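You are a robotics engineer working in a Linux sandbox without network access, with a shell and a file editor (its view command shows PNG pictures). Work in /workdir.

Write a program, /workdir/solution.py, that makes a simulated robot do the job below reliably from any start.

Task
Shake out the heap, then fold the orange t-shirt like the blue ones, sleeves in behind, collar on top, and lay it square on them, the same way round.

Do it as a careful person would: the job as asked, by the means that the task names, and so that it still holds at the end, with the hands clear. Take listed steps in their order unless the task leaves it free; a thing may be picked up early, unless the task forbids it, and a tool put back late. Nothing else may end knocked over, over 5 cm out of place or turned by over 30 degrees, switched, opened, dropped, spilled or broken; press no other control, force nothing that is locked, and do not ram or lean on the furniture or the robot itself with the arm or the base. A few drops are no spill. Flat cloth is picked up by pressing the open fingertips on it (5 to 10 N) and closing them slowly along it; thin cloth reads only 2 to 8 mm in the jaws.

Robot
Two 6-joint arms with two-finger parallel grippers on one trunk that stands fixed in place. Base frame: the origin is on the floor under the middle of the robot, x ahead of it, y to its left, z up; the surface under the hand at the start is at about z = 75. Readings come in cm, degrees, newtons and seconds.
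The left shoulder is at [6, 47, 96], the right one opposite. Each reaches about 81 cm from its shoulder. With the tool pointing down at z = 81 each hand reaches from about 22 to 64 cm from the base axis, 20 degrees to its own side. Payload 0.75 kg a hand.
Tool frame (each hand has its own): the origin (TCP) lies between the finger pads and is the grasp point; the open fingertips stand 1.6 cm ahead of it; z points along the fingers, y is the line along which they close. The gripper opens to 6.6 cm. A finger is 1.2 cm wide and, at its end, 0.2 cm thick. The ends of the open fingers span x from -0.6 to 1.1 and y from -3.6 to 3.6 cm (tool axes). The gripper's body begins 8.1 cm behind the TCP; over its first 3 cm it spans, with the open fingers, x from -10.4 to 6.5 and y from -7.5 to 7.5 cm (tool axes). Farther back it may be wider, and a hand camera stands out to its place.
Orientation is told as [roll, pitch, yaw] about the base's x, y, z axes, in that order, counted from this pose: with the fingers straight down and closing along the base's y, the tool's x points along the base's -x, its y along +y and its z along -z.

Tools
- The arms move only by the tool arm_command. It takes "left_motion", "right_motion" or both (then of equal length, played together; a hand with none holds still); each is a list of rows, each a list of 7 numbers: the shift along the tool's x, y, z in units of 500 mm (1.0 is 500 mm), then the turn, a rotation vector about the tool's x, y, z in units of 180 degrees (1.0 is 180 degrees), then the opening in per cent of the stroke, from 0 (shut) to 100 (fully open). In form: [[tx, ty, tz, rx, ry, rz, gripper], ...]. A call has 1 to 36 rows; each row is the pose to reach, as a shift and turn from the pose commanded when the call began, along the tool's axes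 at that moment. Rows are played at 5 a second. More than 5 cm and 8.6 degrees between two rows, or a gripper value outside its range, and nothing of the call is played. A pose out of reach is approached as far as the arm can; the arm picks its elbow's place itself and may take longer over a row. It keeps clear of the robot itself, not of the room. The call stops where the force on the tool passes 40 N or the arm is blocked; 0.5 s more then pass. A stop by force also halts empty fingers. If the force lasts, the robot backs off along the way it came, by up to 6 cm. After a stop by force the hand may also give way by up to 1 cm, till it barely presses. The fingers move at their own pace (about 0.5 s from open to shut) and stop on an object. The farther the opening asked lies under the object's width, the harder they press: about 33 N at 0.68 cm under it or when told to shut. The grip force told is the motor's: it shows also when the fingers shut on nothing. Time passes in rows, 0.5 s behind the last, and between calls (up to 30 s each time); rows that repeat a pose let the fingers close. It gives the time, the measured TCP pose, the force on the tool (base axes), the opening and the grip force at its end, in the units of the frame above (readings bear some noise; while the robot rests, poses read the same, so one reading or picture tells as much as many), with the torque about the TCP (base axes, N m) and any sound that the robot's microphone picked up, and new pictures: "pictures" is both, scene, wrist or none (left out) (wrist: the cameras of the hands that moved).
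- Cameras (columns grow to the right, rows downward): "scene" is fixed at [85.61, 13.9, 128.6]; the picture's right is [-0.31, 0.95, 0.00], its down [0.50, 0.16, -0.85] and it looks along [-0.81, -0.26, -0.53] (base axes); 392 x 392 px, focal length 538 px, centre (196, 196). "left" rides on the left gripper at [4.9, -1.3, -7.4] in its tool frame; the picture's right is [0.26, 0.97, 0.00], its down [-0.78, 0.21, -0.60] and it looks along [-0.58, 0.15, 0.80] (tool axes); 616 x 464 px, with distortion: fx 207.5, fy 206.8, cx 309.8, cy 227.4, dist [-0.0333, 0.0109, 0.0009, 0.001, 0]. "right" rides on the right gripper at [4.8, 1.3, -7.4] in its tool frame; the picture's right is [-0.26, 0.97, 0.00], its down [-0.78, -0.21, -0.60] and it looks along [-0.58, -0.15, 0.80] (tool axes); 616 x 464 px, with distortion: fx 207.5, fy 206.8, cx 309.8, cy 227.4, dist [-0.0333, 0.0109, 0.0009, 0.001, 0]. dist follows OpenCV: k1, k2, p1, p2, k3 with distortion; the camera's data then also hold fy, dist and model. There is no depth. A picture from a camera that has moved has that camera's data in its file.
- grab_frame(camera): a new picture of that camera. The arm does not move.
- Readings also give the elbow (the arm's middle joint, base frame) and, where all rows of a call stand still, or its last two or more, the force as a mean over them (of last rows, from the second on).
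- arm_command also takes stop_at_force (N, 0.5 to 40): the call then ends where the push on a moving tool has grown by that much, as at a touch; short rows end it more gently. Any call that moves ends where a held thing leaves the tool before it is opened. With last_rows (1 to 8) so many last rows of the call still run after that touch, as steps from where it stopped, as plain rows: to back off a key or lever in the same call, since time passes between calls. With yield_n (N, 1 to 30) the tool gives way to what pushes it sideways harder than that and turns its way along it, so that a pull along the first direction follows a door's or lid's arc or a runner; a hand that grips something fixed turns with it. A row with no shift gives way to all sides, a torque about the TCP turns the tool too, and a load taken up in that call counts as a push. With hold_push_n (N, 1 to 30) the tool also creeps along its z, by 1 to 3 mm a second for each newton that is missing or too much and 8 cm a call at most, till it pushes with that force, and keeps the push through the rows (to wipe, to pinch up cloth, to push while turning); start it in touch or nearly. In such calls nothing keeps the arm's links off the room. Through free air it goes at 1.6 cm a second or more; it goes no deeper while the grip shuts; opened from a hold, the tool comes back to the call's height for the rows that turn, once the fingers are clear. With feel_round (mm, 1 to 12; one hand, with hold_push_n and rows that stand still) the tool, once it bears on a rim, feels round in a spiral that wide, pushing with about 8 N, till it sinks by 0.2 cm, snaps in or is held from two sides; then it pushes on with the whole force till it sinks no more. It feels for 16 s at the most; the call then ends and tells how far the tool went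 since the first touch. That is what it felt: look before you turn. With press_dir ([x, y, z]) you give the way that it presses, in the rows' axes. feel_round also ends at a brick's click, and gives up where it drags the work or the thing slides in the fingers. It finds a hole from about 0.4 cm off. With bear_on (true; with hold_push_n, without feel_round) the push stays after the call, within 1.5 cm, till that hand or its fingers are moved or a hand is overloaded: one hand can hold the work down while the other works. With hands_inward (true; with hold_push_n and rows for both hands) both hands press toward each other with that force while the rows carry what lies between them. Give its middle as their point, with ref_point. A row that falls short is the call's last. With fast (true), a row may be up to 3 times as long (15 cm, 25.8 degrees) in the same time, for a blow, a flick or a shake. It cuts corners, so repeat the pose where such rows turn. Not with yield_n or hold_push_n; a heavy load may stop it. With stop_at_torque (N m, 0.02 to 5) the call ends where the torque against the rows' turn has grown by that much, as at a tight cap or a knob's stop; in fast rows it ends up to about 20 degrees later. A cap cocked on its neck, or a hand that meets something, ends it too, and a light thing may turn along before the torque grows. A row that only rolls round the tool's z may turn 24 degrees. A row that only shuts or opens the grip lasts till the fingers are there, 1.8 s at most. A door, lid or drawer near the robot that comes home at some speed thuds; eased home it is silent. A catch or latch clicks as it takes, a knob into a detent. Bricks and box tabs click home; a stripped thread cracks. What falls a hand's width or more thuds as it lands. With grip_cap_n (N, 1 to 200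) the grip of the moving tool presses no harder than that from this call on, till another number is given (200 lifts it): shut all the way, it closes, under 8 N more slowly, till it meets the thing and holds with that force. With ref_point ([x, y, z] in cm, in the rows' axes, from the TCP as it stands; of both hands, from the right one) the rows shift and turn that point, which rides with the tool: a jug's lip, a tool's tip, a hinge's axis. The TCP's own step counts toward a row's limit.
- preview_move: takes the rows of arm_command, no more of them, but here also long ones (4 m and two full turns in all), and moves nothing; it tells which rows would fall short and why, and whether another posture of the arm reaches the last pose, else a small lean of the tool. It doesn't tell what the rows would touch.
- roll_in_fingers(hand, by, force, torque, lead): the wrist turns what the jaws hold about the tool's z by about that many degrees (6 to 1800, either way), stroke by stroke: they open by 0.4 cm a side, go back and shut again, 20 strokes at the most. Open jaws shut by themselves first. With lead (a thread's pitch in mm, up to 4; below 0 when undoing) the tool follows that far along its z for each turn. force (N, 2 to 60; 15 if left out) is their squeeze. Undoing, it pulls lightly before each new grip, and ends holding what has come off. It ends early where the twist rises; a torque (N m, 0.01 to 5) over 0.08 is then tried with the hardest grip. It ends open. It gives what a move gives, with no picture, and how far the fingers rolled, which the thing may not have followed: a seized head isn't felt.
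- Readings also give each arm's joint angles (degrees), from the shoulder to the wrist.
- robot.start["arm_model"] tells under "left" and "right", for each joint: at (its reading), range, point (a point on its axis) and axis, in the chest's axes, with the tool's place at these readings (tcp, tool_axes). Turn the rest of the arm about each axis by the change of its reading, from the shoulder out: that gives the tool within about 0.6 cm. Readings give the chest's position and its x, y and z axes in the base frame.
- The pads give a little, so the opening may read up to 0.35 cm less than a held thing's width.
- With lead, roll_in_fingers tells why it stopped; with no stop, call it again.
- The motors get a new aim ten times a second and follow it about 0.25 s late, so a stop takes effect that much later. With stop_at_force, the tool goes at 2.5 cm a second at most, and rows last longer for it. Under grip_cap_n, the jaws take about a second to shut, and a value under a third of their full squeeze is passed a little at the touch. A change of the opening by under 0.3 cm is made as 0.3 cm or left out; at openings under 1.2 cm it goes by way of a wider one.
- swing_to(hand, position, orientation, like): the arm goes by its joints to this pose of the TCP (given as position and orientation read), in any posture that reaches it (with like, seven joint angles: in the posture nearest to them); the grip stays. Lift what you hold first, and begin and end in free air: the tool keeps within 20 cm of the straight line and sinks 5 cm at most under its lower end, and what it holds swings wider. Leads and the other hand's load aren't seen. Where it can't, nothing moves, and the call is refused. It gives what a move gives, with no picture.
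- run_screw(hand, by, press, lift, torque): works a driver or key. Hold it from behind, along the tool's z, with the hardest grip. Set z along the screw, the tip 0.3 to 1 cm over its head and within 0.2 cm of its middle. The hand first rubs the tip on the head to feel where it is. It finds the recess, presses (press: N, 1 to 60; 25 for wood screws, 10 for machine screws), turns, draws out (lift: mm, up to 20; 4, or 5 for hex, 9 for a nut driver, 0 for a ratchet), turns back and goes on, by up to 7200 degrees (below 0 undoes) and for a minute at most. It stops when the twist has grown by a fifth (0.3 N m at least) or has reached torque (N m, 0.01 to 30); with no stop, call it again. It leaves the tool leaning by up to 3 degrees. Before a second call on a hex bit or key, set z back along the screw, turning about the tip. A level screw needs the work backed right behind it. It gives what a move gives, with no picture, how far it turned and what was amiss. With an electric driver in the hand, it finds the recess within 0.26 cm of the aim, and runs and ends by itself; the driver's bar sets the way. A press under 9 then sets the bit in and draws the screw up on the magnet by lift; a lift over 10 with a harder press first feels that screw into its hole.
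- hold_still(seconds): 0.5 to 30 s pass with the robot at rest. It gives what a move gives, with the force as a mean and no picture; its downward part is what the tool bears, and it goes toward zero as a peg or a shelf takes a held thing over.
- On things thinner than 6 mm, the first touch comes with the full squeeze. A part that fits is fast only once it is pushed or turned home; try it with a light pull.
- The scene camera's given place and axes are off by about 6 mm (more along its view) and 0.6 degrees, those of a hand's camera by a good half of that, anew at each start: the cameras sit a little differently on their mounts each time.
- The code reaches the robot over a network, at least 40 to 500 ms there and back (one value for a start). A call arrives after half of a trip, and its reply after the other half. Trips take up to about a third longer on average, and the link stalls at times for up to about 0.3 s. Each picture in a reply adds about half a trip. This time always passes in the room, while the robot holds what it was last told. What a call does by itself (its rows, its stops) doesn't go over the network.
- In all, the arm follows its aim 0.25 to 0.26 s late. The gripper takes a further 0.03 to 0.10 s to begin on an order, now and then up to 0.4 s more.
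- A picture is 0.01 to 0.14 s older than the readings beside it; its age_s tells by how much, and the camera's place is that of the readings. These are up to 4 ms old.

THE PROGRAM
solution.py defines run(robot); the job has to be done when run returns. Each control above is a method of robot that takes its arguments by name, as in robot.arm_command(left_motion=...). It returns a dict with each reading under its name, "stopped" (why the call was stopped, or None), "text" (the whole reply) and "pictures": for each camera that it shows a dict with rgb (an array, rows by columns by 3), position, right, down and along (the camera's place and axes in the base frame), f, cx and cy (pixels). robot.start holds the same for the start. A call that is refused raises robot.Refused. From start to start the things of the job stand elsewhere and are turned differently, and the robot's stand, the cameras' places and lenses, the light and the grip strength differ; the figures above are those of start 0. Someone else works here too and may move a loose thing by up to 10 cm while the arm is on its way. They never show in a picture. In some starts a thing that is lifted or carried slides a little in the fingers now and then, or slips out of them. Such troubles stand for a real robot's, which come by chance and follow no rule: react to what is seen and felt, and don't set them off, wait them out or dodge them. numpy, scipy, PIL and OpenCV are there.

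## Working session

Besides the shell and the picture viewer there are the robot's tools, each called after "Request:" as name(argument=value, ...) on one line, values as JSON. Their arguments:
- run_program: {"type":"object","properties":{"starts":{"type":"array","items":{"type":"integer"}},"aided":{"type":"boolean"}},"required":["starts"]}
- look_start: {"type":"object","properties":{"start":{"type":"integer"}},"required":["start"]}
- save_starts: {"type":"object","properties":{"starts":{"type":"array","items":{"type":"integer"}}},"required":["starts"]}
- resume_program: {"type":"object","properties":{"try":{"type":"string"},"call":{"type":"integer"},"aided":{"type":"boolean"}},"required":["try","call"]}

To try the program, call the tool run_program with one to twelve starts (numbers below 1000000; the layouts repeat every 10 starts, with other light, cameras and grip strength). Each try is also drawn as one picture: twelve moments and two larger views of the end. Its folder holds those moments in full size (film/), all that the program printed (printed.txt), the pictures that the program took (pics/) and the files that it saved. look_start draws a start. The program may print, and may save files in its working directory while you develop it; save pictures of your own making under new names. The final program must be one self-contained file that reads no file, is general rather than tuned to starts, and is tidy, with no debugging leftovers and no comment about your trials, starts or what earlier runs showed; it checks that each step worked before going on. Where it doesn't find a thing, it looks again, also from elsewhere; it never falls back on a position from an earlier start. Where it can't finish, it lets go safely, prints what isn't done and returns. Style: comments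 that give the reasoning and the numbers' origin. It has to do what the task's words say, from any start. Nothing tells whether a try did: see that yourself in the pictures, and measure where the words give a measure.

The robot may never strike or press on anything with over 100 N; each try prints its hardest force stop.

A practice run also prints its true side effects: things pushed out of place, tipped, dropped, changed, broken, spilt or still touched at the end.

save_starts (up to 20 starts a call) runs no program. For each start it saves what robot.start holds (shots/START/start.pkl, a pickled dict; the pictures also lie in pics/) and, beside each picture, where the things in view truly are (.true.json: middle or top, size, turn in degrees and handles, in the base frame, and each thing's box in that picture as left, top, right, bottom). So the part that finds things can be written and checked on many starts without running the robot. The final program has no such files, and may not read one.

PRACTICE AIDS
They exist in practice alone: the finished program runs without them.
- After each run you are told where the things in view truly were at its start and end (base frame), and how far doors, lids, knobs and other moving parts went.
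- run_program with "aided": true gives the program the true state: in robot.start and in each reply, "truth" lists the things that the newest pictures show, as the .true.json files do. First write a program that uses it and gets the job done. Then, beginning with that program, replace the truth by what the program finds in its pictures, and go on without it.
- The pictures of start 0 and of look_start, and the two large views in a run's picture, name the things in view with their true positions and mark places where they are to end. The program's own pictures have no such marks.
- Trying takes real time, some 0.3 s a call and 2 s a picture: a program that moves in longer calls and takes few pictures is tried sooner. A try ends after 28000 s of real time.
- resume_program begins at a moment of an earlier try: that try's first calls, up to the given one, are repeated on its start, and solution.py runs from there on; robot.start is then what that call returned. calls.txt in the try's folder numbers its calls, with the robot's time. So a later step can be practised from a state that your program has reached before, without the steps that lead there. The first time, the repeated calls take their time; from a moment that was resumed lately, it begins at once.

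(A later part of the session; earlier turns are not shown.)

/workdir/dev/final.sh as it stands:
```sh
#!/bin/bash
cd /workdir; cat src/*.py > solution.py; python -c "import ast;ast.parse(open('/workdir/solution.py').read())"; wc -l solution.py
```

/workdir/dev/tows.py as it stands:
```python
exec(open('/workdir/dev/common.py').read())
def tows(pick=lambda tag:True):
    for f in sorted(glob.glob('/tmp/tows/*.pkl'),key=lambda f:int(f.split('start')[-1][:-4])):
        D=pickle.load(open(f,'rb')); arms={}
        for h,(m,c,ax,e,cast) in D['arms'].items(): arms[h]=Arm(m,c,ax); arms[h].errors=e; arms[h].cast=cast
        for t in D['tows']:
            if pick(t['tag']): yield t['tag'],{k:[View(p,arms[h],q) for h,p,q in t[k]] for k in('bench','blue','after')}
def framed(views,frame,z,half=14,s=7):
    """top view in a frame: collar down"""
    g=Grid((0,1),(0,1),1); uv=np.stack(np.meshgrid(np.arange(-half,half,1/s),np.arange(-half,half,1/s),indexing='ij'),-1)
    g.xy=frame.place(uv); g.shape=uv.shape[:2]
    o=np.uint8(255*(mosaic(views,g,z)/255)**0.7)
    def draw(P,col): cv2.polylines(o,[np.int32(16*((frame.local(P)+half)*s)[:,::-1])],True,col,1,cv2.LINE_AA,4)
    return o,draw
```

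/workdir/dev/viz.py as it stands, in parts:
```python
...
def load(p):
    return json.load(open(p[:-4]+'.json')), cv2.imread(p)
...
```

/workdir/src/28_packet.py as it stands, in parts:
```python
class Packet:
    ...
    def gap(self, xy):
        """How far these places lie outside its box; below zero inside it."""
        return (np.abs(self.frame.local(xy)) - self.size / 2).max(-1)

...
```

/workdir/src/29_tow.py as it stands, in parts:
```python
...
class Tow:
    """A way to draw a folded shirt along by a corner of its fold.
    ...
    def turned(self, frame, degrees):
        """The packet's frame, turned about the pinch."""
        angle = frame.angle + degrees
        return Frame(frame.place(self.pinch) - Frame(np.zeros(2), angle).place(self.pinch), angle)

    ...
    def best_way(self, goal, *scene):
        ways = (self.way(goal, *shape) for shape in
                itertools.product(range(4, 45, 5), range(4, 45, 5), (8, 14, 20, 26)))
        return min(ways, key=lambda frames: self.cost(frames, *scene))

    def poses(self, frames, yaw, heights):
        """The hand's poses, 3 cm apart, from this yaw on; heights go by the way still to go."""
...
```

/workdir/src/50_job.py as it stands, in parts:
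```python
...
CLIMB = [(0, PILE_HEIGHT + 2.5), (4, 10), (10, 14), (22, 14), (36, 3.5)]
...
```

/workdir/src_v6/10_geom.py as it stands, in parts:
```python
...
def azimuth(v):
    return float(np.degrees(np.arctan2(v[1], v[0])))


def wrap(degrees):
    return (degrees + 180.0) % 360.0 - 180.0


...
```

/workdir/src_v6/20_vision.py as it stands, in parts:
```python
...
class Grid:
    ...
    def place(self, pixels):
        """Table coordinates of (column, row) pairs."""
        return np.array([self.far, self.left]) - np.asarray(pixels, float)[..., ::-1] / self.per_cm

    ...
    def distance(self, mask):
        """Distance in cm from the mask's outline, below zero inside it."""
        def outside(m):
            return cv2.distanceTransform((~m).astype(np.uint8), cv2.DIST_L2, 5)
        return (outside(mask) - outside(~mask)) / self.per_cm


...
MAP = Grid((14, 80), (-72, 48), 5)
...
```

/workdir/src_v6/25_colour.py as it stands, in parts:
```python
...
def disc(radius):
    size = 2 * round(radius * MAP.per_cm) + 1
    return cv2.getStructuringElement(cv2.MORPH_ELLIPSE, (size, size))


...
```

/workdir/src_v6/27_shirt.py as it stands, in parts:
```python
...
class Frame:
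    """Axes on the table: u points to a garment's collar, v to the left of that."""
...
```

View /workdir/pics/a.png

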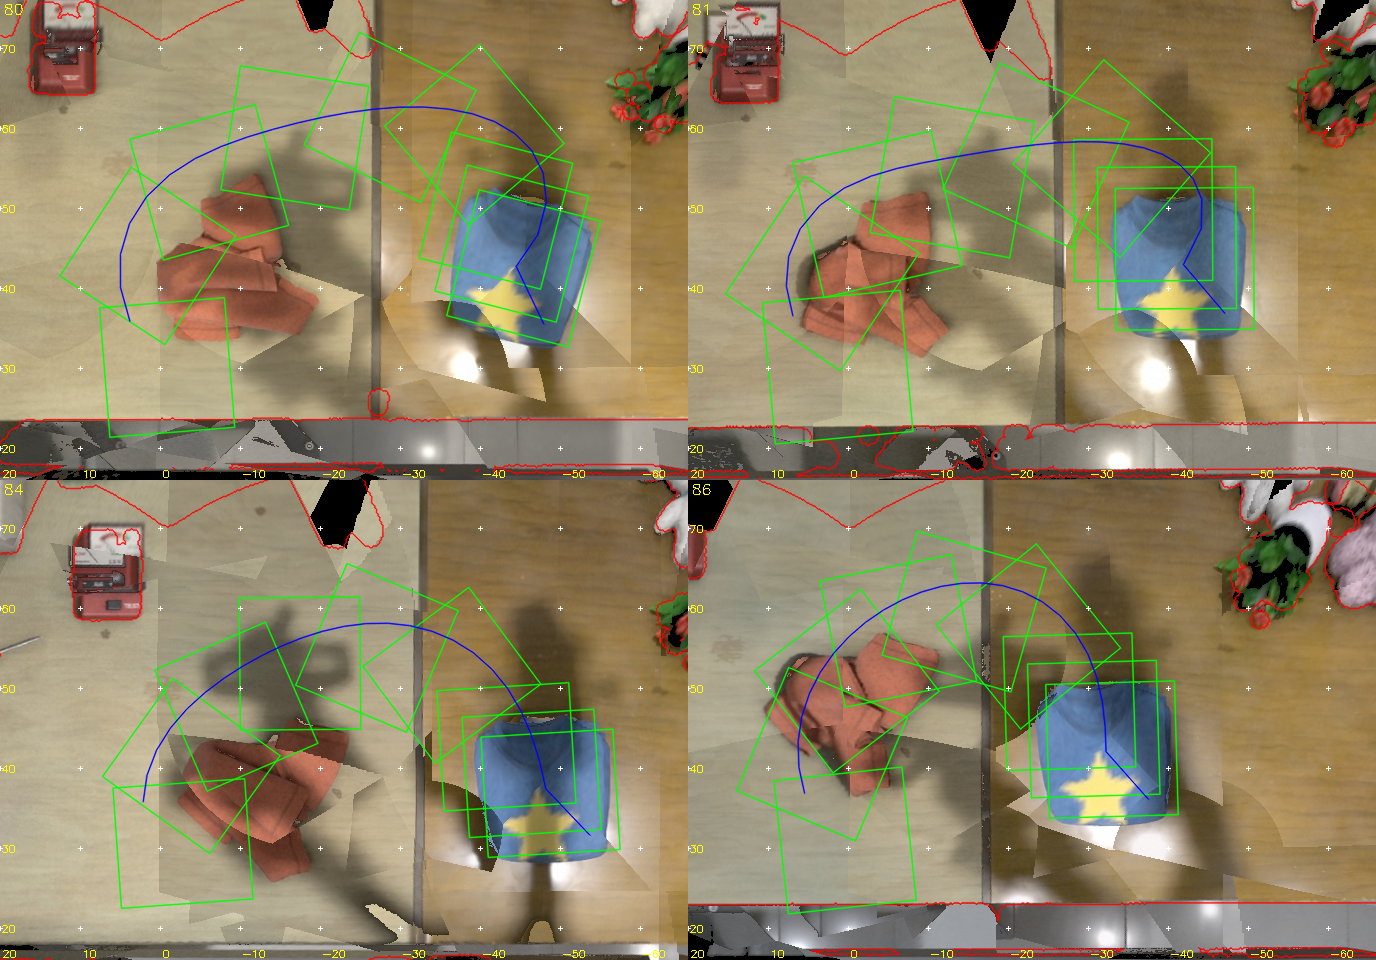

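```bash
cd /workdir; cat > dev/t40.py <<'EOF'
__name__='x'
exec(open('/workdir/dev/t35.py').read())
rooms={}; paths=[]
for t,B,p,P in R:
    s=int(t.split('#')[0]); ds=glob.glob('/workdir/runs/0[45][369]_start%d'%s); d=ds[0] if ds else '/workdir/runs/053_start8%d'%(s%10)
    J=pickle.load(open(d+'/job.pkl','rb'))
    room0=MAP.distance(cv2.morphologyEx(np.uint8(J['free']),cv2.MORPH_CLOSE,disc(0.8))==0); room=np.where(B.gap(MAP.xy)<6,9.0,room0)
    pin=np.array([2-P.size[0]/2,-(P.size[1]/2-3.65)]); Tow.LEAD=-azimuth(pin); tow=Tow(P,pin)
    goal=tow.turned(Frame(B.frame.place(((P.size[0]-B.size[0])/2+.4,-.9)),B.frame.angle),1.5); fr=tow.best_way(goal,room,B,np.array([6,-47.]))
    po=tow.poses(fr,0,CLIMB); paths.append((t,np.array([np.r_[P.frame.place(pin),78.5]]+[q.tip for q in po]),P.frame.angle,B.frame.angle))
pickle.dump((paths,Y),open('/tmp/t40.pkl','wb'))
EOF
python dev/t40.py; cat > dev/t41.py <<'EOF'
exec(open('/workdir/dev/common.py').read())
paths,Y=pickle.load(open('/tmp/t40.pkl','rb'))
def sim(path,a0,lead,Alow,Ahigh):
    th=np.radians(a0+lead)
    for a,b in zip(path,path[1:]):
        d=(b-a)[:2]/4; h=np.clip((b[2]-78.5)/10.5,0,1); A=Alow+(Ahigh-Alow)*h
        for _ in range(4): th+=(np.cos(th)*d[1]-np.sin(th)*d[0])/A
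    return np.degrees(th)-lead
st=np.array([int(p[0].split('#')[0]) for p in paths])
for y in ('turn','fold'):
  for Al in (10,14.5,19):
    for Ah in (4,6,8,10,12,14.5,18):
        pr=np.array([wrap(sim(p,a0,-142,Al,Ah)-ga) for t,p,a0,ga in paths]); r=Y[y]-pr
        print(y,Al,Ah,'mean %.1f sd %.2f'%(r.mean(),r.std()),np.array([r[st%10==l].mean()-r.mean() for l in range(10)]).round())
EOF
python dev/t41.py
```

```text
turn 10 4 mean 7.6 sd 6.19 [-2.  1.  1.  1.  8. -5.  3.  0. -1. -5.]
turn 10 6 mean 7.6 sd 5.90 [-1. -1.  2.  1.  7. -5.  3.  0. -1. -5.]
turn 10 8 mean 6.7 sd 5.73 [-0. -2.  2.  2.  7. -4.  3.  1. -1. -4.]
turn 10 10 mean 5.3 sd 5.68 [-0. -4.  3.  3.  7. -3.  3.  1. -1. -3.]
turn 10 12 mean 3.5 sd 5.74 [-1. -5.  3.  4.  7. -2.  3.  2. -1. -2.]
turn 10 14.5 mean 1.0 sd 5.92 [-1. -6.  2.  5.  7. -1.  3.  2. -2. -1.]
turn 10 18 mean -2.4 sd 6.32 [-3. -8.  2.  6.  7.  0.  2.  3. -2.  1.]
turn 14.5 4 mean 10.2 sd 6.69 [-2.  3.  1.  0.  8. -6.  4. -1. -0. -6.]
turn 14.5 6 mean 9.3 sd 6.13 [-1.  0.  2.  1.  8. -6.  4. -0. -1. -5.]
turn 14.5 8 mean 7.4 sd 5.81 [-0. -2.  2.  2.  7. -5.  3.  0. -1. -4.]
turn 14.5 10 mean 5.0 sd 5.69 [-1. -3.  2.  3.  7. -3.  3.  1. -1. -3.]
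turn 14.5 12 mean 2.3 sd 5.73 [-1. -5.  2.  4.  7. -2.  3.  2. -2. -2.]
turn 14.5 14.5 mean -1.1 sd 5.94 [-2. -6.  2.  5.  7. -1.  2.  3. -2. -1.]
turn 14.5 18 mean -5.8 sd 6.38 [-3. -7.  1.  7.  8.  1.  2.  4. -3.  1.]
turn 19 4 mean 12.1 sd 7.09 [-2.  4.  2. -1.  8. -7.  4. -1. -0. -7.]
turn 19 6 mean 10.2 sd 6.32 [-1.  1.  2.  0.  8. -6.  4. -1. -0. -6.]
turn 19 8 mean 7.2 sd 5.89 [-1. -1.  2.  1.  8. -5.  3.  0. -1. -4.]
turn 19 10 mean 3.7 sd 5.73 [-1. -3.  2.  3.  8. -3.  3.  1. -1. -3.]
turn 19 12 mean 0.1 sd 5.78 [-2. -4.  2.  4.  8. -2.  2.  2. -2. -2.]
turn 19 14.5 mean -4.4 sd 6.04 [-3. -6.  1.  6.  8. -1.  2.  3. -2. -0.]
turn 19 18 mean -10.3 sd 6.54 [-4. -7. -0.  7.  9.  1.  1.  4. -3.  2.]
fold 10 4 mean 5.4 sd 5.38 [-3.  2.  1.  1.  8. -5. -0. -1.  0. -2.]
fold 10 6 mean 5.4 sd 5.25 [-2.  0.  2.  2.  8. -5. -0. -1.  0. -2.]
fold 10 8 mean 4.5 sd 5.28 [-2. -1.  2.  2.  7. -4. -0. -1.  0. -1.]
fold 10 10 mean 3.1 sd 5.42 [-2. -3.  2.  3.  7. -3. -1.  0. -0. -0.]
fold 10 12 mean 1.3 sd 5.65 [-2. -4.  2.  4.  7. -2. -1.  1. -0.  1.]
fold 10 14.5 mean -1.2 sd 6.00 [-3. -6.  2.  5.  7. -1. -1.  1. -1.  2.]
fold 10 18 mean -4.6 sd 6.56 [-4. -7.  2.  7.  7.  1. -2.  2. -1.  4.]
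fold 14.5 4 mean 8.1 sd 5.71 [-3.  3.  1.  0.  8. -6. -0. -2.  1. -3.]
fold 14.5 6 mean 7.2 sd 5.36 [-2.  1.  2.  1.  8. -5. -0. -1.  1. -2.]
fold 14.5 8 mean 5.2 sd 5.26 [-2. -1.  2.  2.  8. -4. -0. -1.  0. -1.]
fold 14.5 10 mean 2.8 sd 5.36 [-2. -3.  2.  3.  8. -3. -1. -0. -0. -0.]
fold 14.5 12 mean 0.1 sd 5.59 [-3. -4.  2.  4.  8. -2. -1.  1. -0.  1.]
fold 14.5 14.5 mean -3.3 sd 5.98 [-4. -5.  2.  5.  8. -1. -1.  1. -1.  2.]
fold 14.5 18 mean -7.9 sd 6.59 [-5. -7.  1.  7.  8.  1. -2.  2. -2.  4.]
fold 19 4 mean 9.9 sd 6.04 [-3.  5.  1. -1.  8. -7.  0. -2.  1. -4.]
fold 19 6 mean 8.1 sd 5.47 [-2.  2.  2.  0.  8. -6.  0. -2.  1. -3.]
fold 19 8 mean 5.0 sd 5.28 [-2. -0.  2.  2.  8. -4. -0. -1.  0. -1.]
fold 19 10 mean 1.5 sd 5.35 [-3. -2.  2.  3.  8. -3. -1.  0. -0.  0.]
fold 19 12 mean -2.1 sd 5.60 [-4. -4.  1.  4.  8. -2. -1.  1. -1.  1.]
fold 19 14.5 mean -6.6 sd 6.04 [-4. -5.  1.  6.  8. -0. -2.  2. -1.  3.]
fold 19 18 mean -12.4 sd 6.72 [-6. -6. -0.  7.  9.  1. -3.  3. -2.  5.]
```

```bash
cd /workdir; dev/final.sh; python -B -c "import solution"; cp solution.py dev/final_060.py
```

```text
1725 solution.py
```

Request:
run_program(starts=[110,111,112,113,114,115,116,117,118,119], aided=false)

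```text
start 110: the program ran to its end; ended at 2326 s after 1299 calls; force stops 0; side effects: none; picture: runs/061_start110/film.png
truly, at the start (base frame, cm): orange t-shirt middle [41.2, -8.8, 77.1], its own corners (two of the hem, then the upper outer ends) [[38.5, -18.5, 75.2], [42.6, -15.2, 77.1], [52.8, -12.7, 75.3], [34.2, -1.7, 75.1]], the middle of its top edge [50.3, -8.3, 75.8], 27% lying open; test button middle [65.0, 12.0, 77.0], slid to -0.0 (shut 0.0, open 0.3); screwdriver middle [59.2, 26.3, 75.8], turned -70.0 degrees; battery tester middle [69.0, 12.0, 76.5], turned -90.0 degrees; folded blue t-shirt middle [42.1, -44.4, 78.0], turned -102.0 degrees
truly, at the end (base frame, cm): orange t-shirt middle [40.3, -42.8, 80.3], its own corners (two of the hem, then the upper outer ends) [[45.9, -39.6, 79.8], [42.7, -44.4, 79.7], [45.2, -44.7, 79.9], [43.2, -46.1, 80.6]], the middle of its top edge [49.1, -43.0, 79.2], 29% lying open; folded blue t-shirt middle [42.0, -43.4, 78.0], turned -98.0 degrees; folded blue t-shirt middle [41.6, -45.2, 76.0], turned -102.0 degrees; screwdriver middle [59.2, 26.3, 75.8], turned -70.0 degrees
truly, parts that move: test button slides from 0 (shut) to 3 (open) mm: -0 at the start, -0 to -0 on the way, -0 at the end; charger switch slides from 0 (shut) to 14 (open) mm: 0 at the start, 0 to 0 on the way, 0 at the end; tester spring slides from 0 (shut) to 3 (open) mm: -0 at the start, -0 to -0 on the way, -0 at the end; green box lid turns from 0 (shut) to 115 (open) degrees: -0 at the start, -0 to -0 on the way, -0 at the end; front charger spring slides from 0 (shut) to 3 (open) mm: -0 at the start, -0 to -0 on the way, -0 at the end; back charger spring slides from 0 (shut) to 3 (open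) mm: -0 at the start, -0 to -0 on the way, -0 at the end
Trying again: a corner falls short by 3.3 cm.
Trying again: a pinch caught no cloth.
Trying again: the sides do not stay folded in.
Trying again: the shirt lies 2.3 cm and 10 degrees off the pile's edges.
Trying again: a pinch caught no cloth.
Trying again: the shirt does not come to lie flat.
Trying again: a layer sticks out by 1.4 cm.
Done: the shirt is folded to 17.2 by 16.5 cm, with 0.6 cm sticking out, and lies 1.5 cm and 7 degrees off the pile's edges.

start 111: the program ran to its end; ended at 1266 s after 643 calls; force stops 0; side effects: none; picture: runs/061_start111/film.png
truly, at the start (base frame, cm): orange t-shirt middle [41.1, -3.7, 77.1], its own corners (two of the hem, then the upper outer ends) [[35.8, -12.2, 75.2], [40.7, -10.2, 77.1], [51.2, -10.7, 75.3], [36.5, 5.1, 75.1]], the middle of its top edge [50.1, -5.7, 75.8], 27% lying open; folded blue t-shirt middle [42.7, -41.8, 78.0], turned -88.0 degrees; folded blue t-shirt middle [42.5, -42.6, 76.0], turned -91.0 degrees; screwdriver middle [59.2, 26.3, 75.8], turned -70.0 degrees; test button middle [65.0, 12.0, 77.0], slid to -0.0 (shut 0.0, open 0.3); battery tester middle [69.0, 12.0, 76.5], turned -90.0 degrees
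truly, at the end (base frame, cm): orange t-shirt middle [41.0, -42.0, 80.6], its own corners (two of the hem, then the upper outer ends) [[45.8, -39.8, 80.5], [45.5, -43.7, 80.1], [44.3, -40.2, 79.9], [42.3, -44.7, 80.9]], the middle of its top edge [49.8, -42.4, 79.2], 27% lying open; folded blue t-shirt middle [42.7, -41.8, 78.0], turned -88.0 degrees; folded blue t-shirt middle [42.5, -42.6, 76.0], turned -91.0 degrees; screwdriver middle [59.2, 26.3, 75.8], turned -70.0 degrees; duster middle [59.0, 48.0, 75.3], its own corners [[50.4, 54.5, 75.1], [50.4, 53.9, 75.3], [50.8, 54.0, 75.4], [51.2, 54.3, 75.6]], 27% lying open
truly, parts that move: test button slides from 0 (shut) to 3 (open) mm: -0 at the start, -0 to -0 on the way, -0 at the end; charger switch slides from 0 (shut) to 14 (open) mm: 0 at the start, 0 to 0 on the way, 0 at the end; tester needle turns from 0 (shut) to 85 (open) degrees: 0 at the start, 0 to 0 on the way, 0 at the end; green box lid turns from 0 (shut) to 115 (open) degrees: -0 at the start, -0 to -0 on the way, -0 at the end; front charger spring slides from 0 (shut) to 3 (open) mm: -0 at the start, -0 to -0 on the way, -0 at the end; back charger spring slides from 0 (shut) to 3 (open) mm: -0 at the start, -0 to -0 on the way, -0 at the end
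Trying again: a corner falls short by 3.3 cm.
Trying again: a pinch caught no cloth.
Trying again: a pinch caught no cloth.
Trying again: the shirt lies 2.4 cm and 10 degrees off the pile's edges.
Done: the shirt is folded to 16.1 by 15.9 cm, with 0.8 cm sticking out, and lies 1.2 cm and 0 degrees off the pile's edges.

start 112: the program ran to its end; ended at 659 s after 350 calls; force stops 0; side effects: none; picture: runs/061_start112/film.png
truly, at the start (base frame, cm): orange t-shirt middle [39.3, 1.2, 77.1], its own corners (two of the hem, then the upper outer ends) [[36.9, -8.6, 75.2], [40.9, -5.2, 77.1], [51.1, -2.3, 75.3], [32.1, 8.1, 75.1]], the middle of its top edge [48.4, 2.0, 75.8], 27% lying open; folded blue t-shirt middle [42.5, -31.9, 78.0], turned -89.0 degrees; folded blue t-shirt middle [42.2, -32.8, 76.0], turned -91.0 degrees; screwdriver middle [59.2, 36.3, 75.8], turned -70.0 degrees; test button middle [65.0, 22.0, 77.0], slid to -0.0 (shut 0.0, open 0.3)
truly, at the end (base frame, cm): orange t-shirt middle [41.4, -32.3, 80.4], its own corners (two of the hem, then the upper outer ends) [[47.4, -29.5, 80.0], [44.5, -34.1, 79.8], [45.0, -32.5, 79.5], [42.5, -36.6, 80.3]], the middle of its top edge [49.7, -33.2, 79.2], 28% lying open; folded blue t-shirt middle [42.5, -31.9, 78.0], turned -89.0 degrees; folded blue t-shirt middle [42.2, -32.8, 76.0], turned -91.0 degrees; screwdriver middle [59.2, 36.3, 75.8], turned -70.0 degrees
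truly, parts that move: test button slides from 0 (shut) to 3 (open) mm: -0 at the start, -0 to -0 on the way, -0 at the end; tester spring slides from 0 (shut) to 3 (open) mm: -0 at the start, -0 to -0 on the way, -0 at the end; green box lid turns from 0 (shut) to 115 (open) degrees: -0 at the start, -0 to -0 on the way, -0 at the end
Trying again: a corner falls short by 3.4 cm.
Done: the shirt is folded to 16.9 by 16.6 cm, with 0.9 cm sticking out, and lies 1.1 cm and 6 degrees off the pile's edges.

start 113: the program ran to its end; ended at 1161 s after 690 calls; force stops 0; side effects: none; picture: runs/061_start113/film.png
truly, at the start (base frame, cm): orange t-shirt middle [33.4, -1.8, 77.1], its own corners (two of the hem, then the upper outer ends) [[28.3, -10.4, 75.2], [33.1, -8.3, 77.1], [43.6, -8.6, 75.3], [28.6, 6.9, 75.1]], the middle of its top edge [42.4, -3.7, 75.8], 27% lying open; folded blue t-shirt middle [32.2, -45.7, 78.0], turned -82.0 degrees; test button middle [55.0, 12.0, 77.0], slid to -0.0 (shut 0.0, open 0.3); folded blue t-shirt middle [32.2, -46.1, 76.0], turned -85.0 degrees; battery tester middle [59.0, 12.0, 76.5], turned -90.0 degrees; screwdriver middle [49.2, 26.3, 75.8], turned -70.0 degrees
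truly, at the end (base frame, cm): orange t-shirt middle [31.9, -45.9, 80.4], its own corners (two of the hem, then the upper outer ends) [[35.1, -44.7, 80.2], [35.7, -47.6, 79.7], [35.7, -47.8, 80.0], [35.8, -47.9, 81.0]], the middle of its top edge [40.4, -44.4, 79.2], 29% lying open; folded blue t-shirt middle [32.1, -45.6, 78.0], turned -82.0 degrees; screwdriver middle [49.2, 26.3, 75.8], turned -70.0 degrees; duster middle [49.0, 48.0, 75.3], its own corners [[40.4, 54.5, 75.1], [40.4, 53.9, 75.3], [40.8, 54.0, 75.4], [41.2, 54.3, 75.6]], 27% lying open
truly, parts that move: test button slides from 0 (shut) to 3 (open) mm: -0 at the start, -0 to -0 on the way, -0 at the end; green box lid turns from 0 (shut) to 115 (open) degrees: -0 at the start, -0 to -0 on the way, -0 at the end; charger switch slides from 0 (shut) to 14 (open) mm: 0 at the start, 0 to 0 on the way, 0 at the end; tester needle turns from 0 (shut) to 85 (open) degrees: 0 at the start, 0 to 0 on the way, 0 at the end; tester spring slides from 0 (shut) to 3 (open) mm: -0 at the start, -0 to -0 on the way, -0 at the end; front charger spring slides from 0 (shut) to 3 (open) mm: -0 at the start, -0 to -0 on the way, -0 at the end; back charger spring slides from 0 (shut) to 3 (open) mm: -0 at the start, -0 to -0 on the way, -0 at the end
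Trying again: a layer sticks out by 1.3 cm.
Trying again: a pinch caught no cloth.
Trying again: a pinch caught no cloth.
Trying again: a pinch caught no cloth.
Trying again: a pinch caught no cloth.
Trying again: a layer sticks out by 1.5 cm.
Done: the shirt is folded to 16.5 by 16.5 cm, with 1.1 cm sticking out, and lies 0.3 cm and 0 degrees off the pile's edges.

start 114: the program ran to its end; ended at 309 s after 175 calls; force stops 0; side effects: none; picture: runs/061_start114/film.png
truly, at the start (base frame, cm): orange t-shirt middle [37.1, -12.4, 77.1], its own corners (two of the hem, then the upper outer ends) [[28.7, -17.7, 75.2], [33.9, -18.1, 77.1], [43.2, -23.1, 75.3], [36.8, -2.4, 75.1]], the middle of its top edge [44.3, -18.1, 75.8], 27% lying open; folded blue t-shirt middle [37.6, -47.3, 78.0], turned -85.0 degrees; folded blue t-shirt middle [37.6, -48.0, 76.0], turned -88.0 degrees; test button middle [60.0, 7.0, 77.0], slid to -0.0 (shut 0.0, open 0.3); screwdriver middle [54.2, 21.3, 75.8], turned -70.0 degrees; battery tester middle [64.0, 7.0, 76.5], turned -90.0 degrees
truly, at the end (base frame, cm): orange t-shirt middle [37.4, -48.0, 80.4], its own corners (two of the hem, then the upper outer ends) [[41.5, -47.1, 80.0], [41.7, -50.9, 80.4], [42.6, -46.3, 80.4], [40.2, -52.2, 80.7]], the middle of its top edge [46.2, -47.2, 79.2], 29% lying open; folded blue t-shirt middle [37.6, -47.3, 78.0], turned -85.0 degrees; folded blue t-shirt middle [37.6, -48.0, 76.0], turned -88.0 degrees; duster middle [54.0, 43.0, 75.3], its own corners [[45.4, 49.5, 75.1], [45.4, 48.9, 75.3], [45.8, 49.0, 75.4], [46.2, 49.4, 75.6]], 27% lying open; screwdriver middle [54.2, 21.3, 75.8], turned -70.0 degrees
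truly, parts that move: test button slides from 0 (shut) to 3 (open) mm: -0 at the start, -0 to -0 on the way, -0 at the end; charger switch slides from 0 (shut) to 14 (open) mm: 0 at the start, 0 to 0 on the way, 0 at the end; green box lid turns from 0 (shut) to 115 (open) degrees: -0 at the start, -0 to -0 on the way, -0 at the end; tester spring slides from 0 (shut) to 3 (open) mm: -0 at the start, -0 to -0 on the way, -0 at the end; tester needle turns from 0 (shut) to 85 (open) degrees: 0 at the start, 0 to 0 on the way, 0 at the end; front charger spring slides from 0 (shut) to 3 (open) mm: -0 at the start, -0 to -0 on the way, -0 at the end; back charger spring slides from 0 (shut) to 3 (open) mm: -0 at the start, -0 to -0 on the way, -0 at the end
Done: the shirt is folded to 17.3 by 15.8 cm, with 0.8 cm sticking out, and lies 0.8 cm and 2 degrees off the pile's edges.

start 115: the program ran to its end; ended at 300 s after 175 calls; force stops 0; side effects: none; picture: runs/061_start115/film.png
truly, at the start (base frame, cm): orange t-shirt middle [30.0, -9.9, 77.1], its own corners (two of the hem, then the upper outer ends) [[25.6, -18.9, 75.2], [30.3, -16.4, 77.1], [40.8, -15.8, 75.3], [24.5, -1.6, 75.1]], the middle of its top edge [39.1, -11.0, 75.8], 26% lying open; folded blue t-shirt middle [31.0, -44.5, 78.0], turned -94.0 degrees; folded blue t-shirt middle [30.7, -45.8, 76.0], turned -97.0 degrees; test button middle [55.0, 12.0, 77.0], slid to -0.0 (shut 0.0, open 0.3); screwdriver middle [49.2, 26.3, 75.8], turned -70.0 degrees; battery tester middle [59.0, 12.0, 76.5], turned -90.0 degrees; artificial plant middle [53.3, -61.6, 78.1], turned -129.0 degrees
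truly, at the end (base frame, cm): orange t-shirt middle [30.3, -45.7, 80.3], its own corners (two of the hem, then the upper outer ends) [[33.5, -45.3, 79.9], [33.0, -47.3, 79.9], [34.5, -44.6, 80.3], [34.1, -49.1, 80.4]], the middle of its top edge [39.1, -47.2, 79.2], 29% lying open; folded blue t-shirt middle [31.0, -44.5, 78.0], turned -94.0 degrees; screwdriver middle [49.2, 26.3, 75.8], turned -70.0 degrees; duster middle [49.0, 48.0, 75.3], its own corners [[40.4, 54.5, 75.1], [40.4, 53.9, 75.3], [40.8, 54.0, 75.4], [41.2, 54.3, 75.6]], 27% lying open
truly, parts that move: test button slides from 0 (shut) to 3 (open) mm: -0 at the start, -0 to -0 on the way, -0 at the end; green box lid turns from 0 (shut) to 115 (open) degrees: -0 at the start, -0 to -0 on the way, -0 at the end; charger switch slides from 0 (shut) to 14 (open) mm: 0 at the start, 0 to 0 on the way, 0 at the end; tester needle turns from 0 (shut) to 85 (open) degrees: 0 at the start, 0 to 0 on the way, 0 at the end; tester spring slides from 0 (shut) to 3 (open) mm: -0 at the start, -0 to -0 on the way, -0 at the end
Done: the shirt is folded to 17.2 by 16.7 cm, with 1.1 cm sticking out, and lies 1.6 cm and 7 degrees off the pile's edges.

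start 116: the program ran to its end; ended at 1086 s after 526 calls; force stops 0; side effects: none; picture: runs/061_start116/film.png
truly, at the start (base frame, cm): orange t-shirt middle [47.7, 0.0, 77.1], its own corners (two of the hem, then the upper outer ends) [[38.9, -4.8, 75.2], [44.2, -5.5, 77.1], [53.1, -11.0, 75.3], [48.0, 10.0, 75.1]], the middle of its top edge [54.6, -6.1, 75.8], 27% lying open; test button middle [65.0, 22.0, 77.0], slid to -0.0 (shut 0.0, open 0.3); screwdriver middle [59.2, 36.3, 75.8], turned -70.0 degrees; battery tester middle [69.0, 22.0, 76.5], turned -90.0 degrees; folded blue t-shirt middle [41.9, -31.6, 78.0], turned -86.0 degrees; folded blue t-shirt middle [41.8, -32.4, 76.0], turned -89.0 degrees
truly, at the end (base frame, cm): orange t-shirt middle [40.0, -32.3, 80.5], its own corners (two of the hem, then the upper outer ends) [[43.3, -30.1, 80.1], [42.9, -33.4, 80.3], [43.9, -31.7, 79.5], [43.6, -34.4, 80.8]], the middle of its top edge [48.4, -30.3, 79.2], 28% lying open; folded blue t-shirt middle [40.4, -32.5, 78.0], turned -78.0 degrees; folded blue t-shirt middle [41.3, -32.4, 76.0], turned -85.0 degrees; screwdriver middle [59.2, 36.3, 75.8], turned -70.0 degrees
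truly, parts that move: test button slides from 0 (shut) to 3 (open) mm: -0 at the start, -0 to -0 on the way, -0 at the end; tester spring slides from 0 (shut) to 3 (open) mm: -0 at the start, -0 to -0 on the way, -0 at the end; green box lid turns from 0 (shut) to 115 (open) degrees: -0 at the start, -0 to -0 on the way, -0 at the end
Trying again: a corner falls short by 2.6 cm.
Trying again: the shirt does not hang long.
Done: the shirt is folded to 16.7 by 15.8 cm, with 0.5 cm sticking out, and lies 0.4 cm and 1 degrees off the pile's edges.

start 117: the program ran to its end; ended at 311 s after 175 calls; force stops 0; side effects: none; picture: runs/061_start117/film.png
truly, at the start (base frame, cm): orange t-shirt middle [36.0, -2.5, 77.1], its own corners (two of the hem, then the upper outer ends) [[29.5, -10.1, 75.2], [34.6, -8.8, 77.1], [44.9, -10.9, 75.3], [32.7, 7.0, 75.1]], the middle of its top edge [44.5, -5.8, 75.8], 26% lying open; folded blue t-shirt middle [37.8, -41.3, 78.0], turned -79.0 degrees; folded blue t-shirt middle [37.8, -41.6, 76.0], turned -82.0 degrees; test button middle [55.0, 12.0, 77.0], slid to -0.0 (shut 0.0, open 0.3); screwdriver middle [49.2, 26.3, 75.8], turned -70.0 degrees; battery tester middle [59.0, 12.0, 76.5], turned -90.0 degrees
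truly, at the end (base frame, cm): orange t-shirt middle [37.3, -41.7, 80.4], its own corners (two of the hem, then the upper outer ends) [[43.0, -38.9, 80.1], [42.1, -42.8, 80.3], [41.0, -40.3, 80.3], [39.0, -45.2, 80.8]], the middle of its top edge [44.8, -40.6, 79.7], 27% lying open; folded blue t-shirt middle [37.8, -41.3, 78.0], turned -79.0 degrees; folded blue t-shirt middle [37.8, -41.6, 76.0], turned -82.0 degrees; screwdriver middle [49.2, 26.3, 75.8], turned -70.0 degrees; duster middle [49.0, 48.0, 75.3], its own corners [[40.4, 54.5, 75.1], [40.4, 53.9, 75.3], [40.8, 54.0, 75.4], [41.2, 54.4, 75.6]], 27% lying open
truly, parts that move: test button slides from 0 (shut) to 3 (open) mm: -0 at the start, -0 to -0 on the way, -0 at the end; charger switch slides from 0 (shut) to 14 (open) mm: 0 at the start, 0 to 0 on the way, 0 at the end; green box lid turns from 0 (shut) to 115 (open) degrees: -0 at the start, -0 to -0 on the way, -0 at the end; tester needle turns from 0 (shut) to 85 (open) degrees: 0 at the start, 0 to 0 on the way, 0 at the end; tester spring slides from 0 (shut) to 3 (open) mm: -0 at the start, -0 to -0 on the way, -0 at the end
Done: the shirt is folded to 15.9 by 16.7 cm, with 0.9 cm sticking out, and lies 0.9 cm and 6 degrees off the pile's edges.

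start 118: the program ran to its end; ended at 284 s after 174 calls; force stops 0; side effects: none; picture: runs/061_start118/film.png
truly, at the start (base frame, cm): orange t-shirt middle [49.6, 5.9, 77.1], its own corners (two of the hem, then the upper outer ends) [[43.7, -2.2, 75.2], [48.7, -0.6, 77.1], [59.2, -1.8, 75.3], [45.6, 15.0, 75.1]], the middle of its top edge [58.4, 3.2, 75.8], 26% lying open; folded blue t-shirt middle [42.2, -33.2, 78.0], turned -83.0 degrees; folded blue t-shirt middle [42.2, -33.7, 76.0], turned -86.0 degrees; test button middle [65.0, 22.0, 77.0], slid to -0.0 (shut 0.0, open 0.3); screwdriver middle [59.2, 36.3, 75.8], turned -70.0 degrees
truly, at the end (base frame, cm): orange t-shirt middle [41.3, -34.2, 80.5], its own corners (two of the hem, then the upper outer ends) [[44.8, -32.5, 79.9], [43.5, -34.0, 79.8], [47.9, -33.5, 79.9], [44.7, -37.1, 80.8]], the middle of its top edge [49.7, -33.1, 79.2], 28% lying open; folded blue t-shirt middle [42.2, -33.2, 78.0], turned -83.0 degrees; folded blue t-shirt middle [42.2, -33.7, 76.0], turned -86.0 degrees; screwdriver middle [59.2, 36.3, 75.8], turned -70.0 degrees
truly, parts that move: test button slides from 0 (shut) to 3 (open) mm: -0 at the start, -0 to -0 on the way, -0 at the end; tester spring slides from 0 (shut) to 3 (open) mm: -0 at the start, -0 to -0 on the way, -0 at the end; green box lid turns from 0 (shut) to 115 (open) degrees: -0 at the start, -0 to -0 on the way, -0 at the end
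Done: the shirt is folded to 16.4 by 16.5 cm, with 0.6 cm sticking out, and lies 1.2 cm and 4 degrees off the pile's edges.

start 119: the program ran to its end; ended at 3897 s after 1848 calls; force stops 0; side effects: none; picture: runs/061_start119/film.png
truly, at the start (base frame, cm): orange t-shirt middle [36.6, -18.4, 77.1], its own corners (two of the hem, then the upper outer ends) [[29.4, -25.4, 75.2], [34.6, -24.7, 77.1], [44.7, -27.7, 75.3], [34.2, -8.8, 75.1]], the middle of its top edge [44.7, -22.6, 75.8], 27% lying open; test button middle [55.0, 2.0, 77.0], slid to -0.0 (shut 0.0, open 0.3); folded blue t-shirt middle [32.3, -52.3, 78.0], turned -81.0 degrees; screwdriver middle [49.2, 16.3, 75.8], turned -70.0 degrees; folded blue t-shirt middle [32.3, -52.7, 76.0], turned -84.0 degrees; battery tester middle [59.0, 2.0, 76.5], turned -90.0 degrees; charger switch middle [65.0, 19.4, 77.9], slid to 0.0 (shut 0.0, open 1.4); battery charger middle [68.0, 17.0, 76.9], turned -90.0 degrees; rechargeable battery middle [72.9, 3.4, 75.9], turned -84.0 degrees; green box lid middle [74.7, 3.0, 77.8], turned to -0.0 degrees (shut 0.0, open 115.0)
truly, at the end (base frame, cm): orange t-shirt middle [30.8, -51.3, 80.4], its own corners (two of the hem, then the upper outer ends) [[36.2, -45.9, 79.8], [37.7, -53.5, 80.5], [32.4, -48.7, 79.6], [33.9, -53.5, 80.1]], the middle of its top edge [38.9, -49.7, 79.8], 28% lying open; folded blue t-shirt middle [31.6, -51.0, 78.0], turned -78.0 degrees; duster middle [49.0, 38.0, 75.3], its own corners [[40.4, 44.5, 75.1], [40.4, 43.9, 75.3], [40.8, 44.0, 75.4], [41.2, 44.4, 75.6]], 27% lying open; screwdriver middle [49.2, 16.3, 75.8], turned -70.0 degrees
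truly, parts that move: test button slides from 0 (shut) to 3 (open) mm: -0 at the start, -0 to -0 on the way, -0 at the end; charger switch slides from 0 (shut) to 14 (open) mm: 0 at the start, 0 to 0 on the way, 0 at the end; green box lid turns from 0 (shut) to 115 (open) degrees: -0 at the start, -0 to -0 on the way, -0 at the end; front charger spring slides from 0 (shut) to 3 (open) mm: -0 at the start, -0 to -0 on the way, -0 at the end; tester needle turns from 0 (shut) to 85 (open) degrees: 0 at the start, 0 to 0.1 on the way, 0.1 at the end; tester spring slides from 0 (shut) to 3 (open) mm: -0 at the start, -0 to -0 on the way, -0 at the end; back charger spring slides from 0 (shut) to 3 (open) mm: -0 at the start, -0 to -0 on the way, -0 at the end
Trying again: the sides do not stay folded in.
Trying again: the shirt lies 0.6 cm and 10 degrees off the pile's edges.
Trying again: the left hand cannot reach [54. -7. 78.].
Trying again: the sides do not stay folded in.
Trying again: a corner falls short by 3.0 cm.
Trying again: a pinch caught no cloth.
Trying again: a layer sticks out by 1.4 cm.
Trying again: a pinch caught no cloth.
Trying again: the left hand cannot reach [53. -6. 78.].
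Done: the shirt is folded to 16.2 by 17.0 cm, with 0.7 cm sticking out, and lies 0.6 cm and 5 degrees off the pile's edges.
```

```bash
cd /workdir; python dev/fin.py 061
```

```text
30
```

View /workdir/pics/a.png

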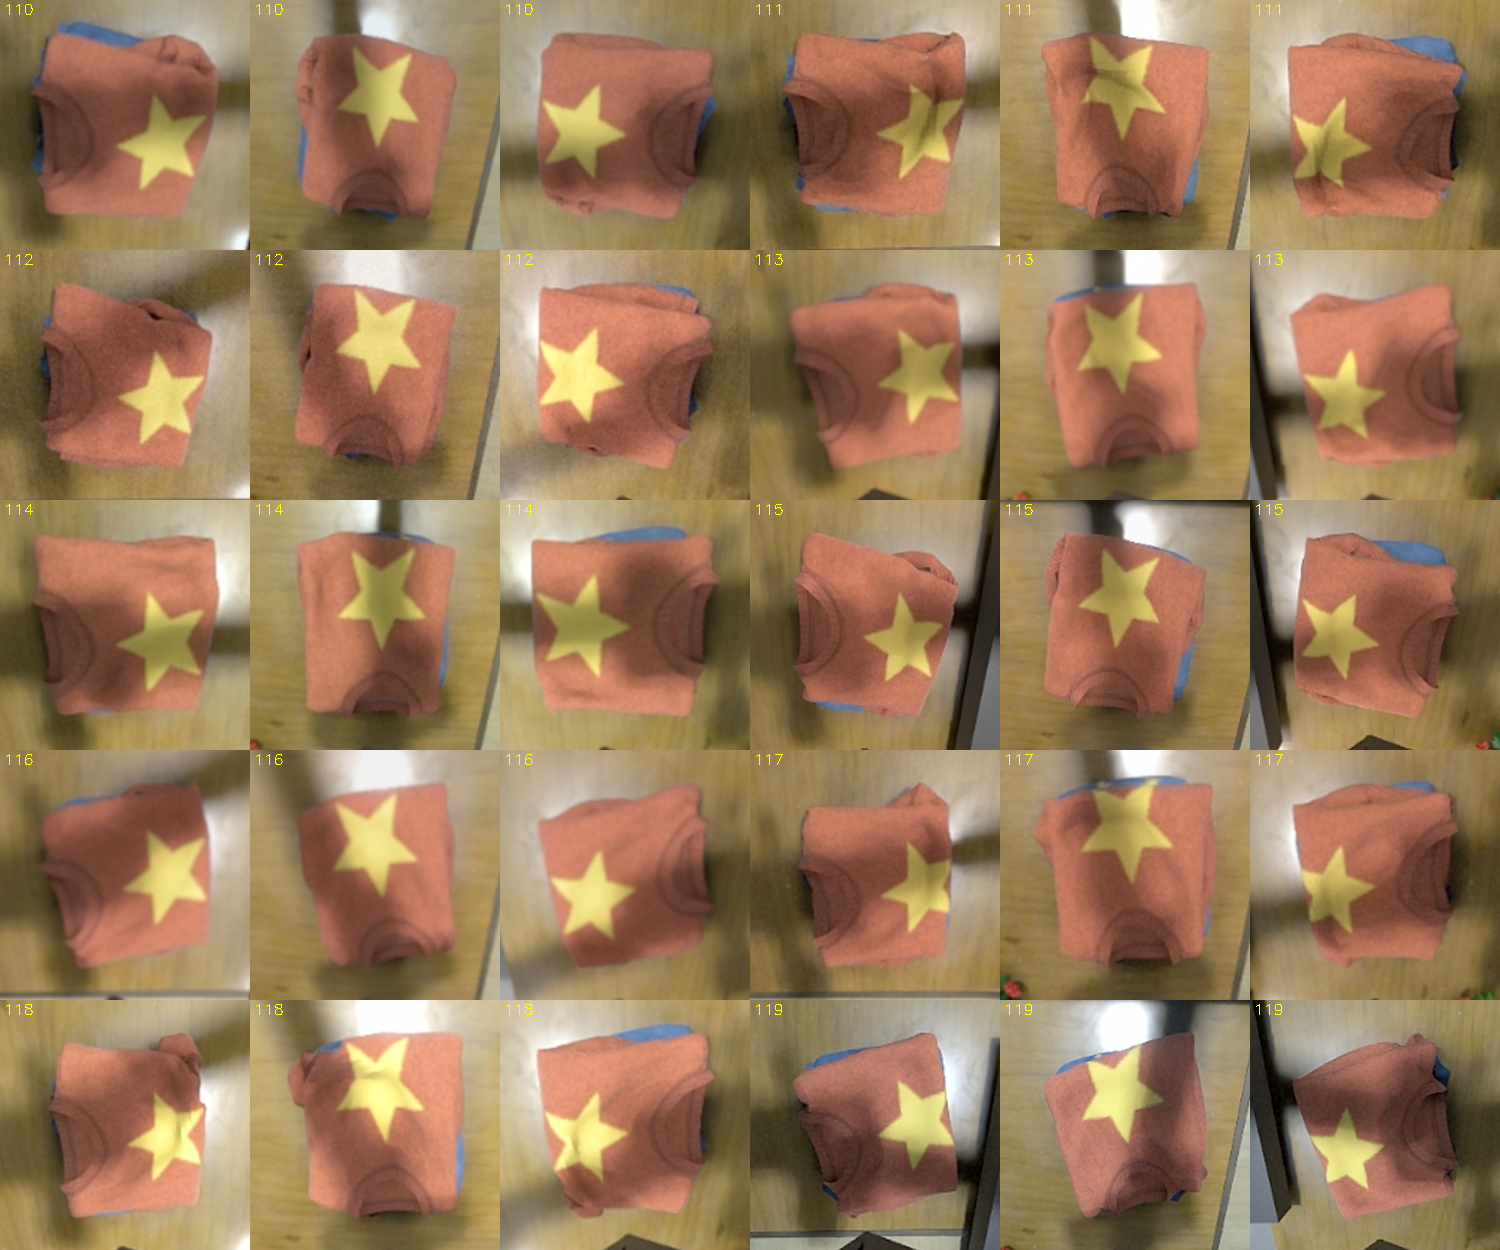

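Request:
save_starts(starts=[110,111,112,113,114,115,116,117,118,119])

```text
shots/110: start.pkl, pics/000_scene.true.json, pics/000_right.true.json, pics/000_left.true.json
shots/111: start.pkl, pics/000_scene.true.json, pics/000_right.true.json, pics/000_left.true.json
shots/112: start.pkl, pics/000_scene.true.json, pics/000_right.true.json, pics/000_left.true.json
shots/113: start.pkl, pics/000_scene.true.json, pics/000_right.true.json, pics/000_left.true.json
shots/114: start.pkl, pics/000_scene.true.json, pics/000_right.true.json, pics/000_left.true.json
shots/115: start.pkl, pics/000_scene.true.json, pics/000_right.true.json, pics/000_left.true.json
shots/116: start.pkl, pics/000_scene.true.json, pics/000_right.true.json, pics/000_left.true.json
shots/117: start.pkl, pics/000_scene.true.json, pics/000_right.true.json, pics/000_left.true.json
shots/118: start.pkl, pics/000_scene.true.json, pics/000_right.true.json, pics/000_left.true.json
shots/119: start.pkl, pics/000_scene.true.json, pics/000_right.true.json, pics/000_left.true.json
```

```bash
cd /workdir; python dev/rebuild.py 061_start119,061_start110,061_start118 && python dev/t37.py 061_start119 0 900 | cut -c1-100
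```

```text
(119, 2299, 0.4633234763663627, 4)
(110, 1709, 0.5463551370647708, 4)
(118, 2176, 0.4227809768962957, 1)
100 centre [ 37.7 -11.3] ang 3 ov 0.95 body 1.3 sleeve 0.6 up 0 sh 1 hem 1
117 centre [ 37.  -11.7] ang 2 ov 0.89 body 4.9 sleeve 1.0 up 0 sh 1 hem 0
133 centre [ 37.2 -11.9] ang 3 ov 0.76 body 5.0 sleeve 11.9 up 0 sh 0 hem 0
149 centre [ 36.5 -11.8] ang 4 ov 0.75 body 5.8 sleeve 11.9 up 0 sh 0 hem 0
165 centre [ 35.8 -11.5] ang 3 ov 0.75 body 5.8 sleeve 11.9 up 0 sh 0 hem 0
180 centre [ 35.7 -11.6] ang 3 ov 0.74 body 6.0 sleeve 12.2 up 0 sh 0 hem 0
196 centre [ 35.8 -12.2] ang 7 ov 0.72 body 6.9 sleeve 12.4 up 0 sh 0 hem 0
211 centre [ 35.5 -11.9] ang 5 ov 0.73 body 6.4 sleeve 12.2 up 0 sh 0 hem 0
226 centre [ 35.7 -12.4] ang 7 ov 0.71 body 7.3 sleeve 12.6 up 0 sh 0 hem 0
235 centre [ 35.7 -12.4] ang 7 ov 0.71 body 7.3 sleeve 12.5 up 0 sh 0 hem 0
267 centre [ 30.  -10.6] ang -39 ov 0.76 body 9.7 sleeve 1.0 up 0 sh 1 hem 0
298 centre [ 32.1 -10.4] ang -177 ov 0.70 body 9.8 sleeve 5.6 up 0 sh 0 hem 1
319 centre [ 37.7 -11. ] ang 3 ov 0.89 body 2.2 sleeve 5.5 up 0 sh 1 hem 1
337 centre [39.4 -9.5] ang -13 ov 0.85 body 3.2 sleeve 5.0 up 0 sh 0 hem 1
368 centre [ 30.  -11.7] ang 36 ov 0.76 body 9.3 sleeve 0.9 up 0 sh 1 hem 0
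386 centre [ 38.  -10.7] ang -6 ov 0.95 body 2.6 sleeve 0.9 up 0 sh 1 hem 0
404 centre [ 38.1 -10.7] ang -0 ov 0.94 body 0.9 sleeve 1.2 up 0 sh 1 hem 1
418 centre [ 37.7 -11. ] ang 1 ov 0.91 body 5.4 sleeve 0.9 up 0 sh 1 hem 0
433 centre [ 37.6 -11.1] ang 0 ov 0.78 body 4.6 sleeve 12.0 up 0 sh 0 hem 0
447 centre [ 37.  -11.8] ang 1 ov 0.74 body 6.8 sleeve 12.2 up 0 sh 0 hem 0
462 centre [ 36.6 -11.5] ang 2 ov 0.74 body 6.6 sleeve 12.0 up 0 sh 0 hem 0
477 centre [ 36.  -10.9] ang -1 ov 0.70 body 6.1 sleeve 11.9 up 0 sh 0 hem 0
491 centre [36.4 -6.8] ang -7 ov 0.52 body 11.8 sleeve 15.4 up 0 sh 0 hem 0
507 centre [ 25.4 -19.5] ang -84 ov 0.28 body 18.9 sleeve 17.5 up 1 sh 0 hem 0
536 centre [ 35.9 -46.2] ang 106 ov 0.30 body 14.6 sleeve 17.2 up 1 sh 0 hem 0
582 centre [ 29.8 -10.9] ang 38 ov 0.72 body 10.7 sleeve 1.2 up 1 sh 1 hem 0
600 centre [ 37.7 -11.1] ang 0 ov 0.95 body 0.9 sleeve 1.2 up 1 sh 1 hem 1
630 centre [26.  -9.4] ang 122 ov 0.73 body 7.8 sleeve 7.7 up 1 sh 0 hem 1
660 centre [ 30.5 -12.1] ang 40 ov 0.63 body 12.7 sleeve 5.8 up 0 sh 1 hem 0
677 centre [ 37.2 -10.6] ang -3 ov 0.95 body 1.2 sleeve 1.0 up 0 sh 1 hem 1
692 centre [ 36.5 -11. ] ang -2 ov 0.89 body 5.8 sleeve 0.7 up 0 sh 1 hem 0
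706 centre [ 36.4 -11.2] ang -3 ov 0.75 body 6.0 sleeve 12.3 up 0 sh 0 hem 0
720 centre [ 35.9 -10.6] ang -5 ov 0.70 body 6.1 sleeve 12.3 up 0 sh 0 hem 0
735 centre [36.7 -6.1] ang -11 ov 0.49 body 12.9 sleeve 16.4 up 0 sh 0 hem 0
751 centre [41.  -7.4] ang -19 ov 0.52 body 12.3 sleeve 15.2 up 0 sh 0 hem 0
781 centre [ 29.8 -13.7] ang 42 ov 0.79 body 7.7 sleeve 1.0 up 0 sh 1 hem 0
798 centre [ 37.9 -11.3] ang 1 ov 0.96 body 0.9 sleeve 1.3 up 0 sh 1 hem 1
813 centre [ 37.3 -11.8] ang -0 ov 0.95 body 2.1 sleeve 0.8 up 0 sh 1 hem 1
827 centre [ 37.2 -11.9] ang -0 ov 0.94 body 3.0 sleeve 0.8 up 0 sh 1 hem 0
841 centre [ 36.6 -11.9] ang -2 ov 0.91 body 3.5 sleeve 1.1 up 0 sh 1 hem 0
856 centre [ 37.  -12.6] ang -0 ov 0.75 body 5.7 sleeve 12.8 up 0 sh 0 hem 0
870 centre [ 36.5 -12.1] ang -3 ov 0.73 body 5.7 sleeve 12.6 up 0 sh 0 hem 0
884 centre [ 36.6 -12.1] ang -2 ov 0.72 body 5.6 sleeve 12.5 up 0 sh 0 hem 0
899 centre [ 36. -12.] ang -2 ov 0.72 body 6.3 sleeve 12.6 up 0 sh 0 hem 0
```

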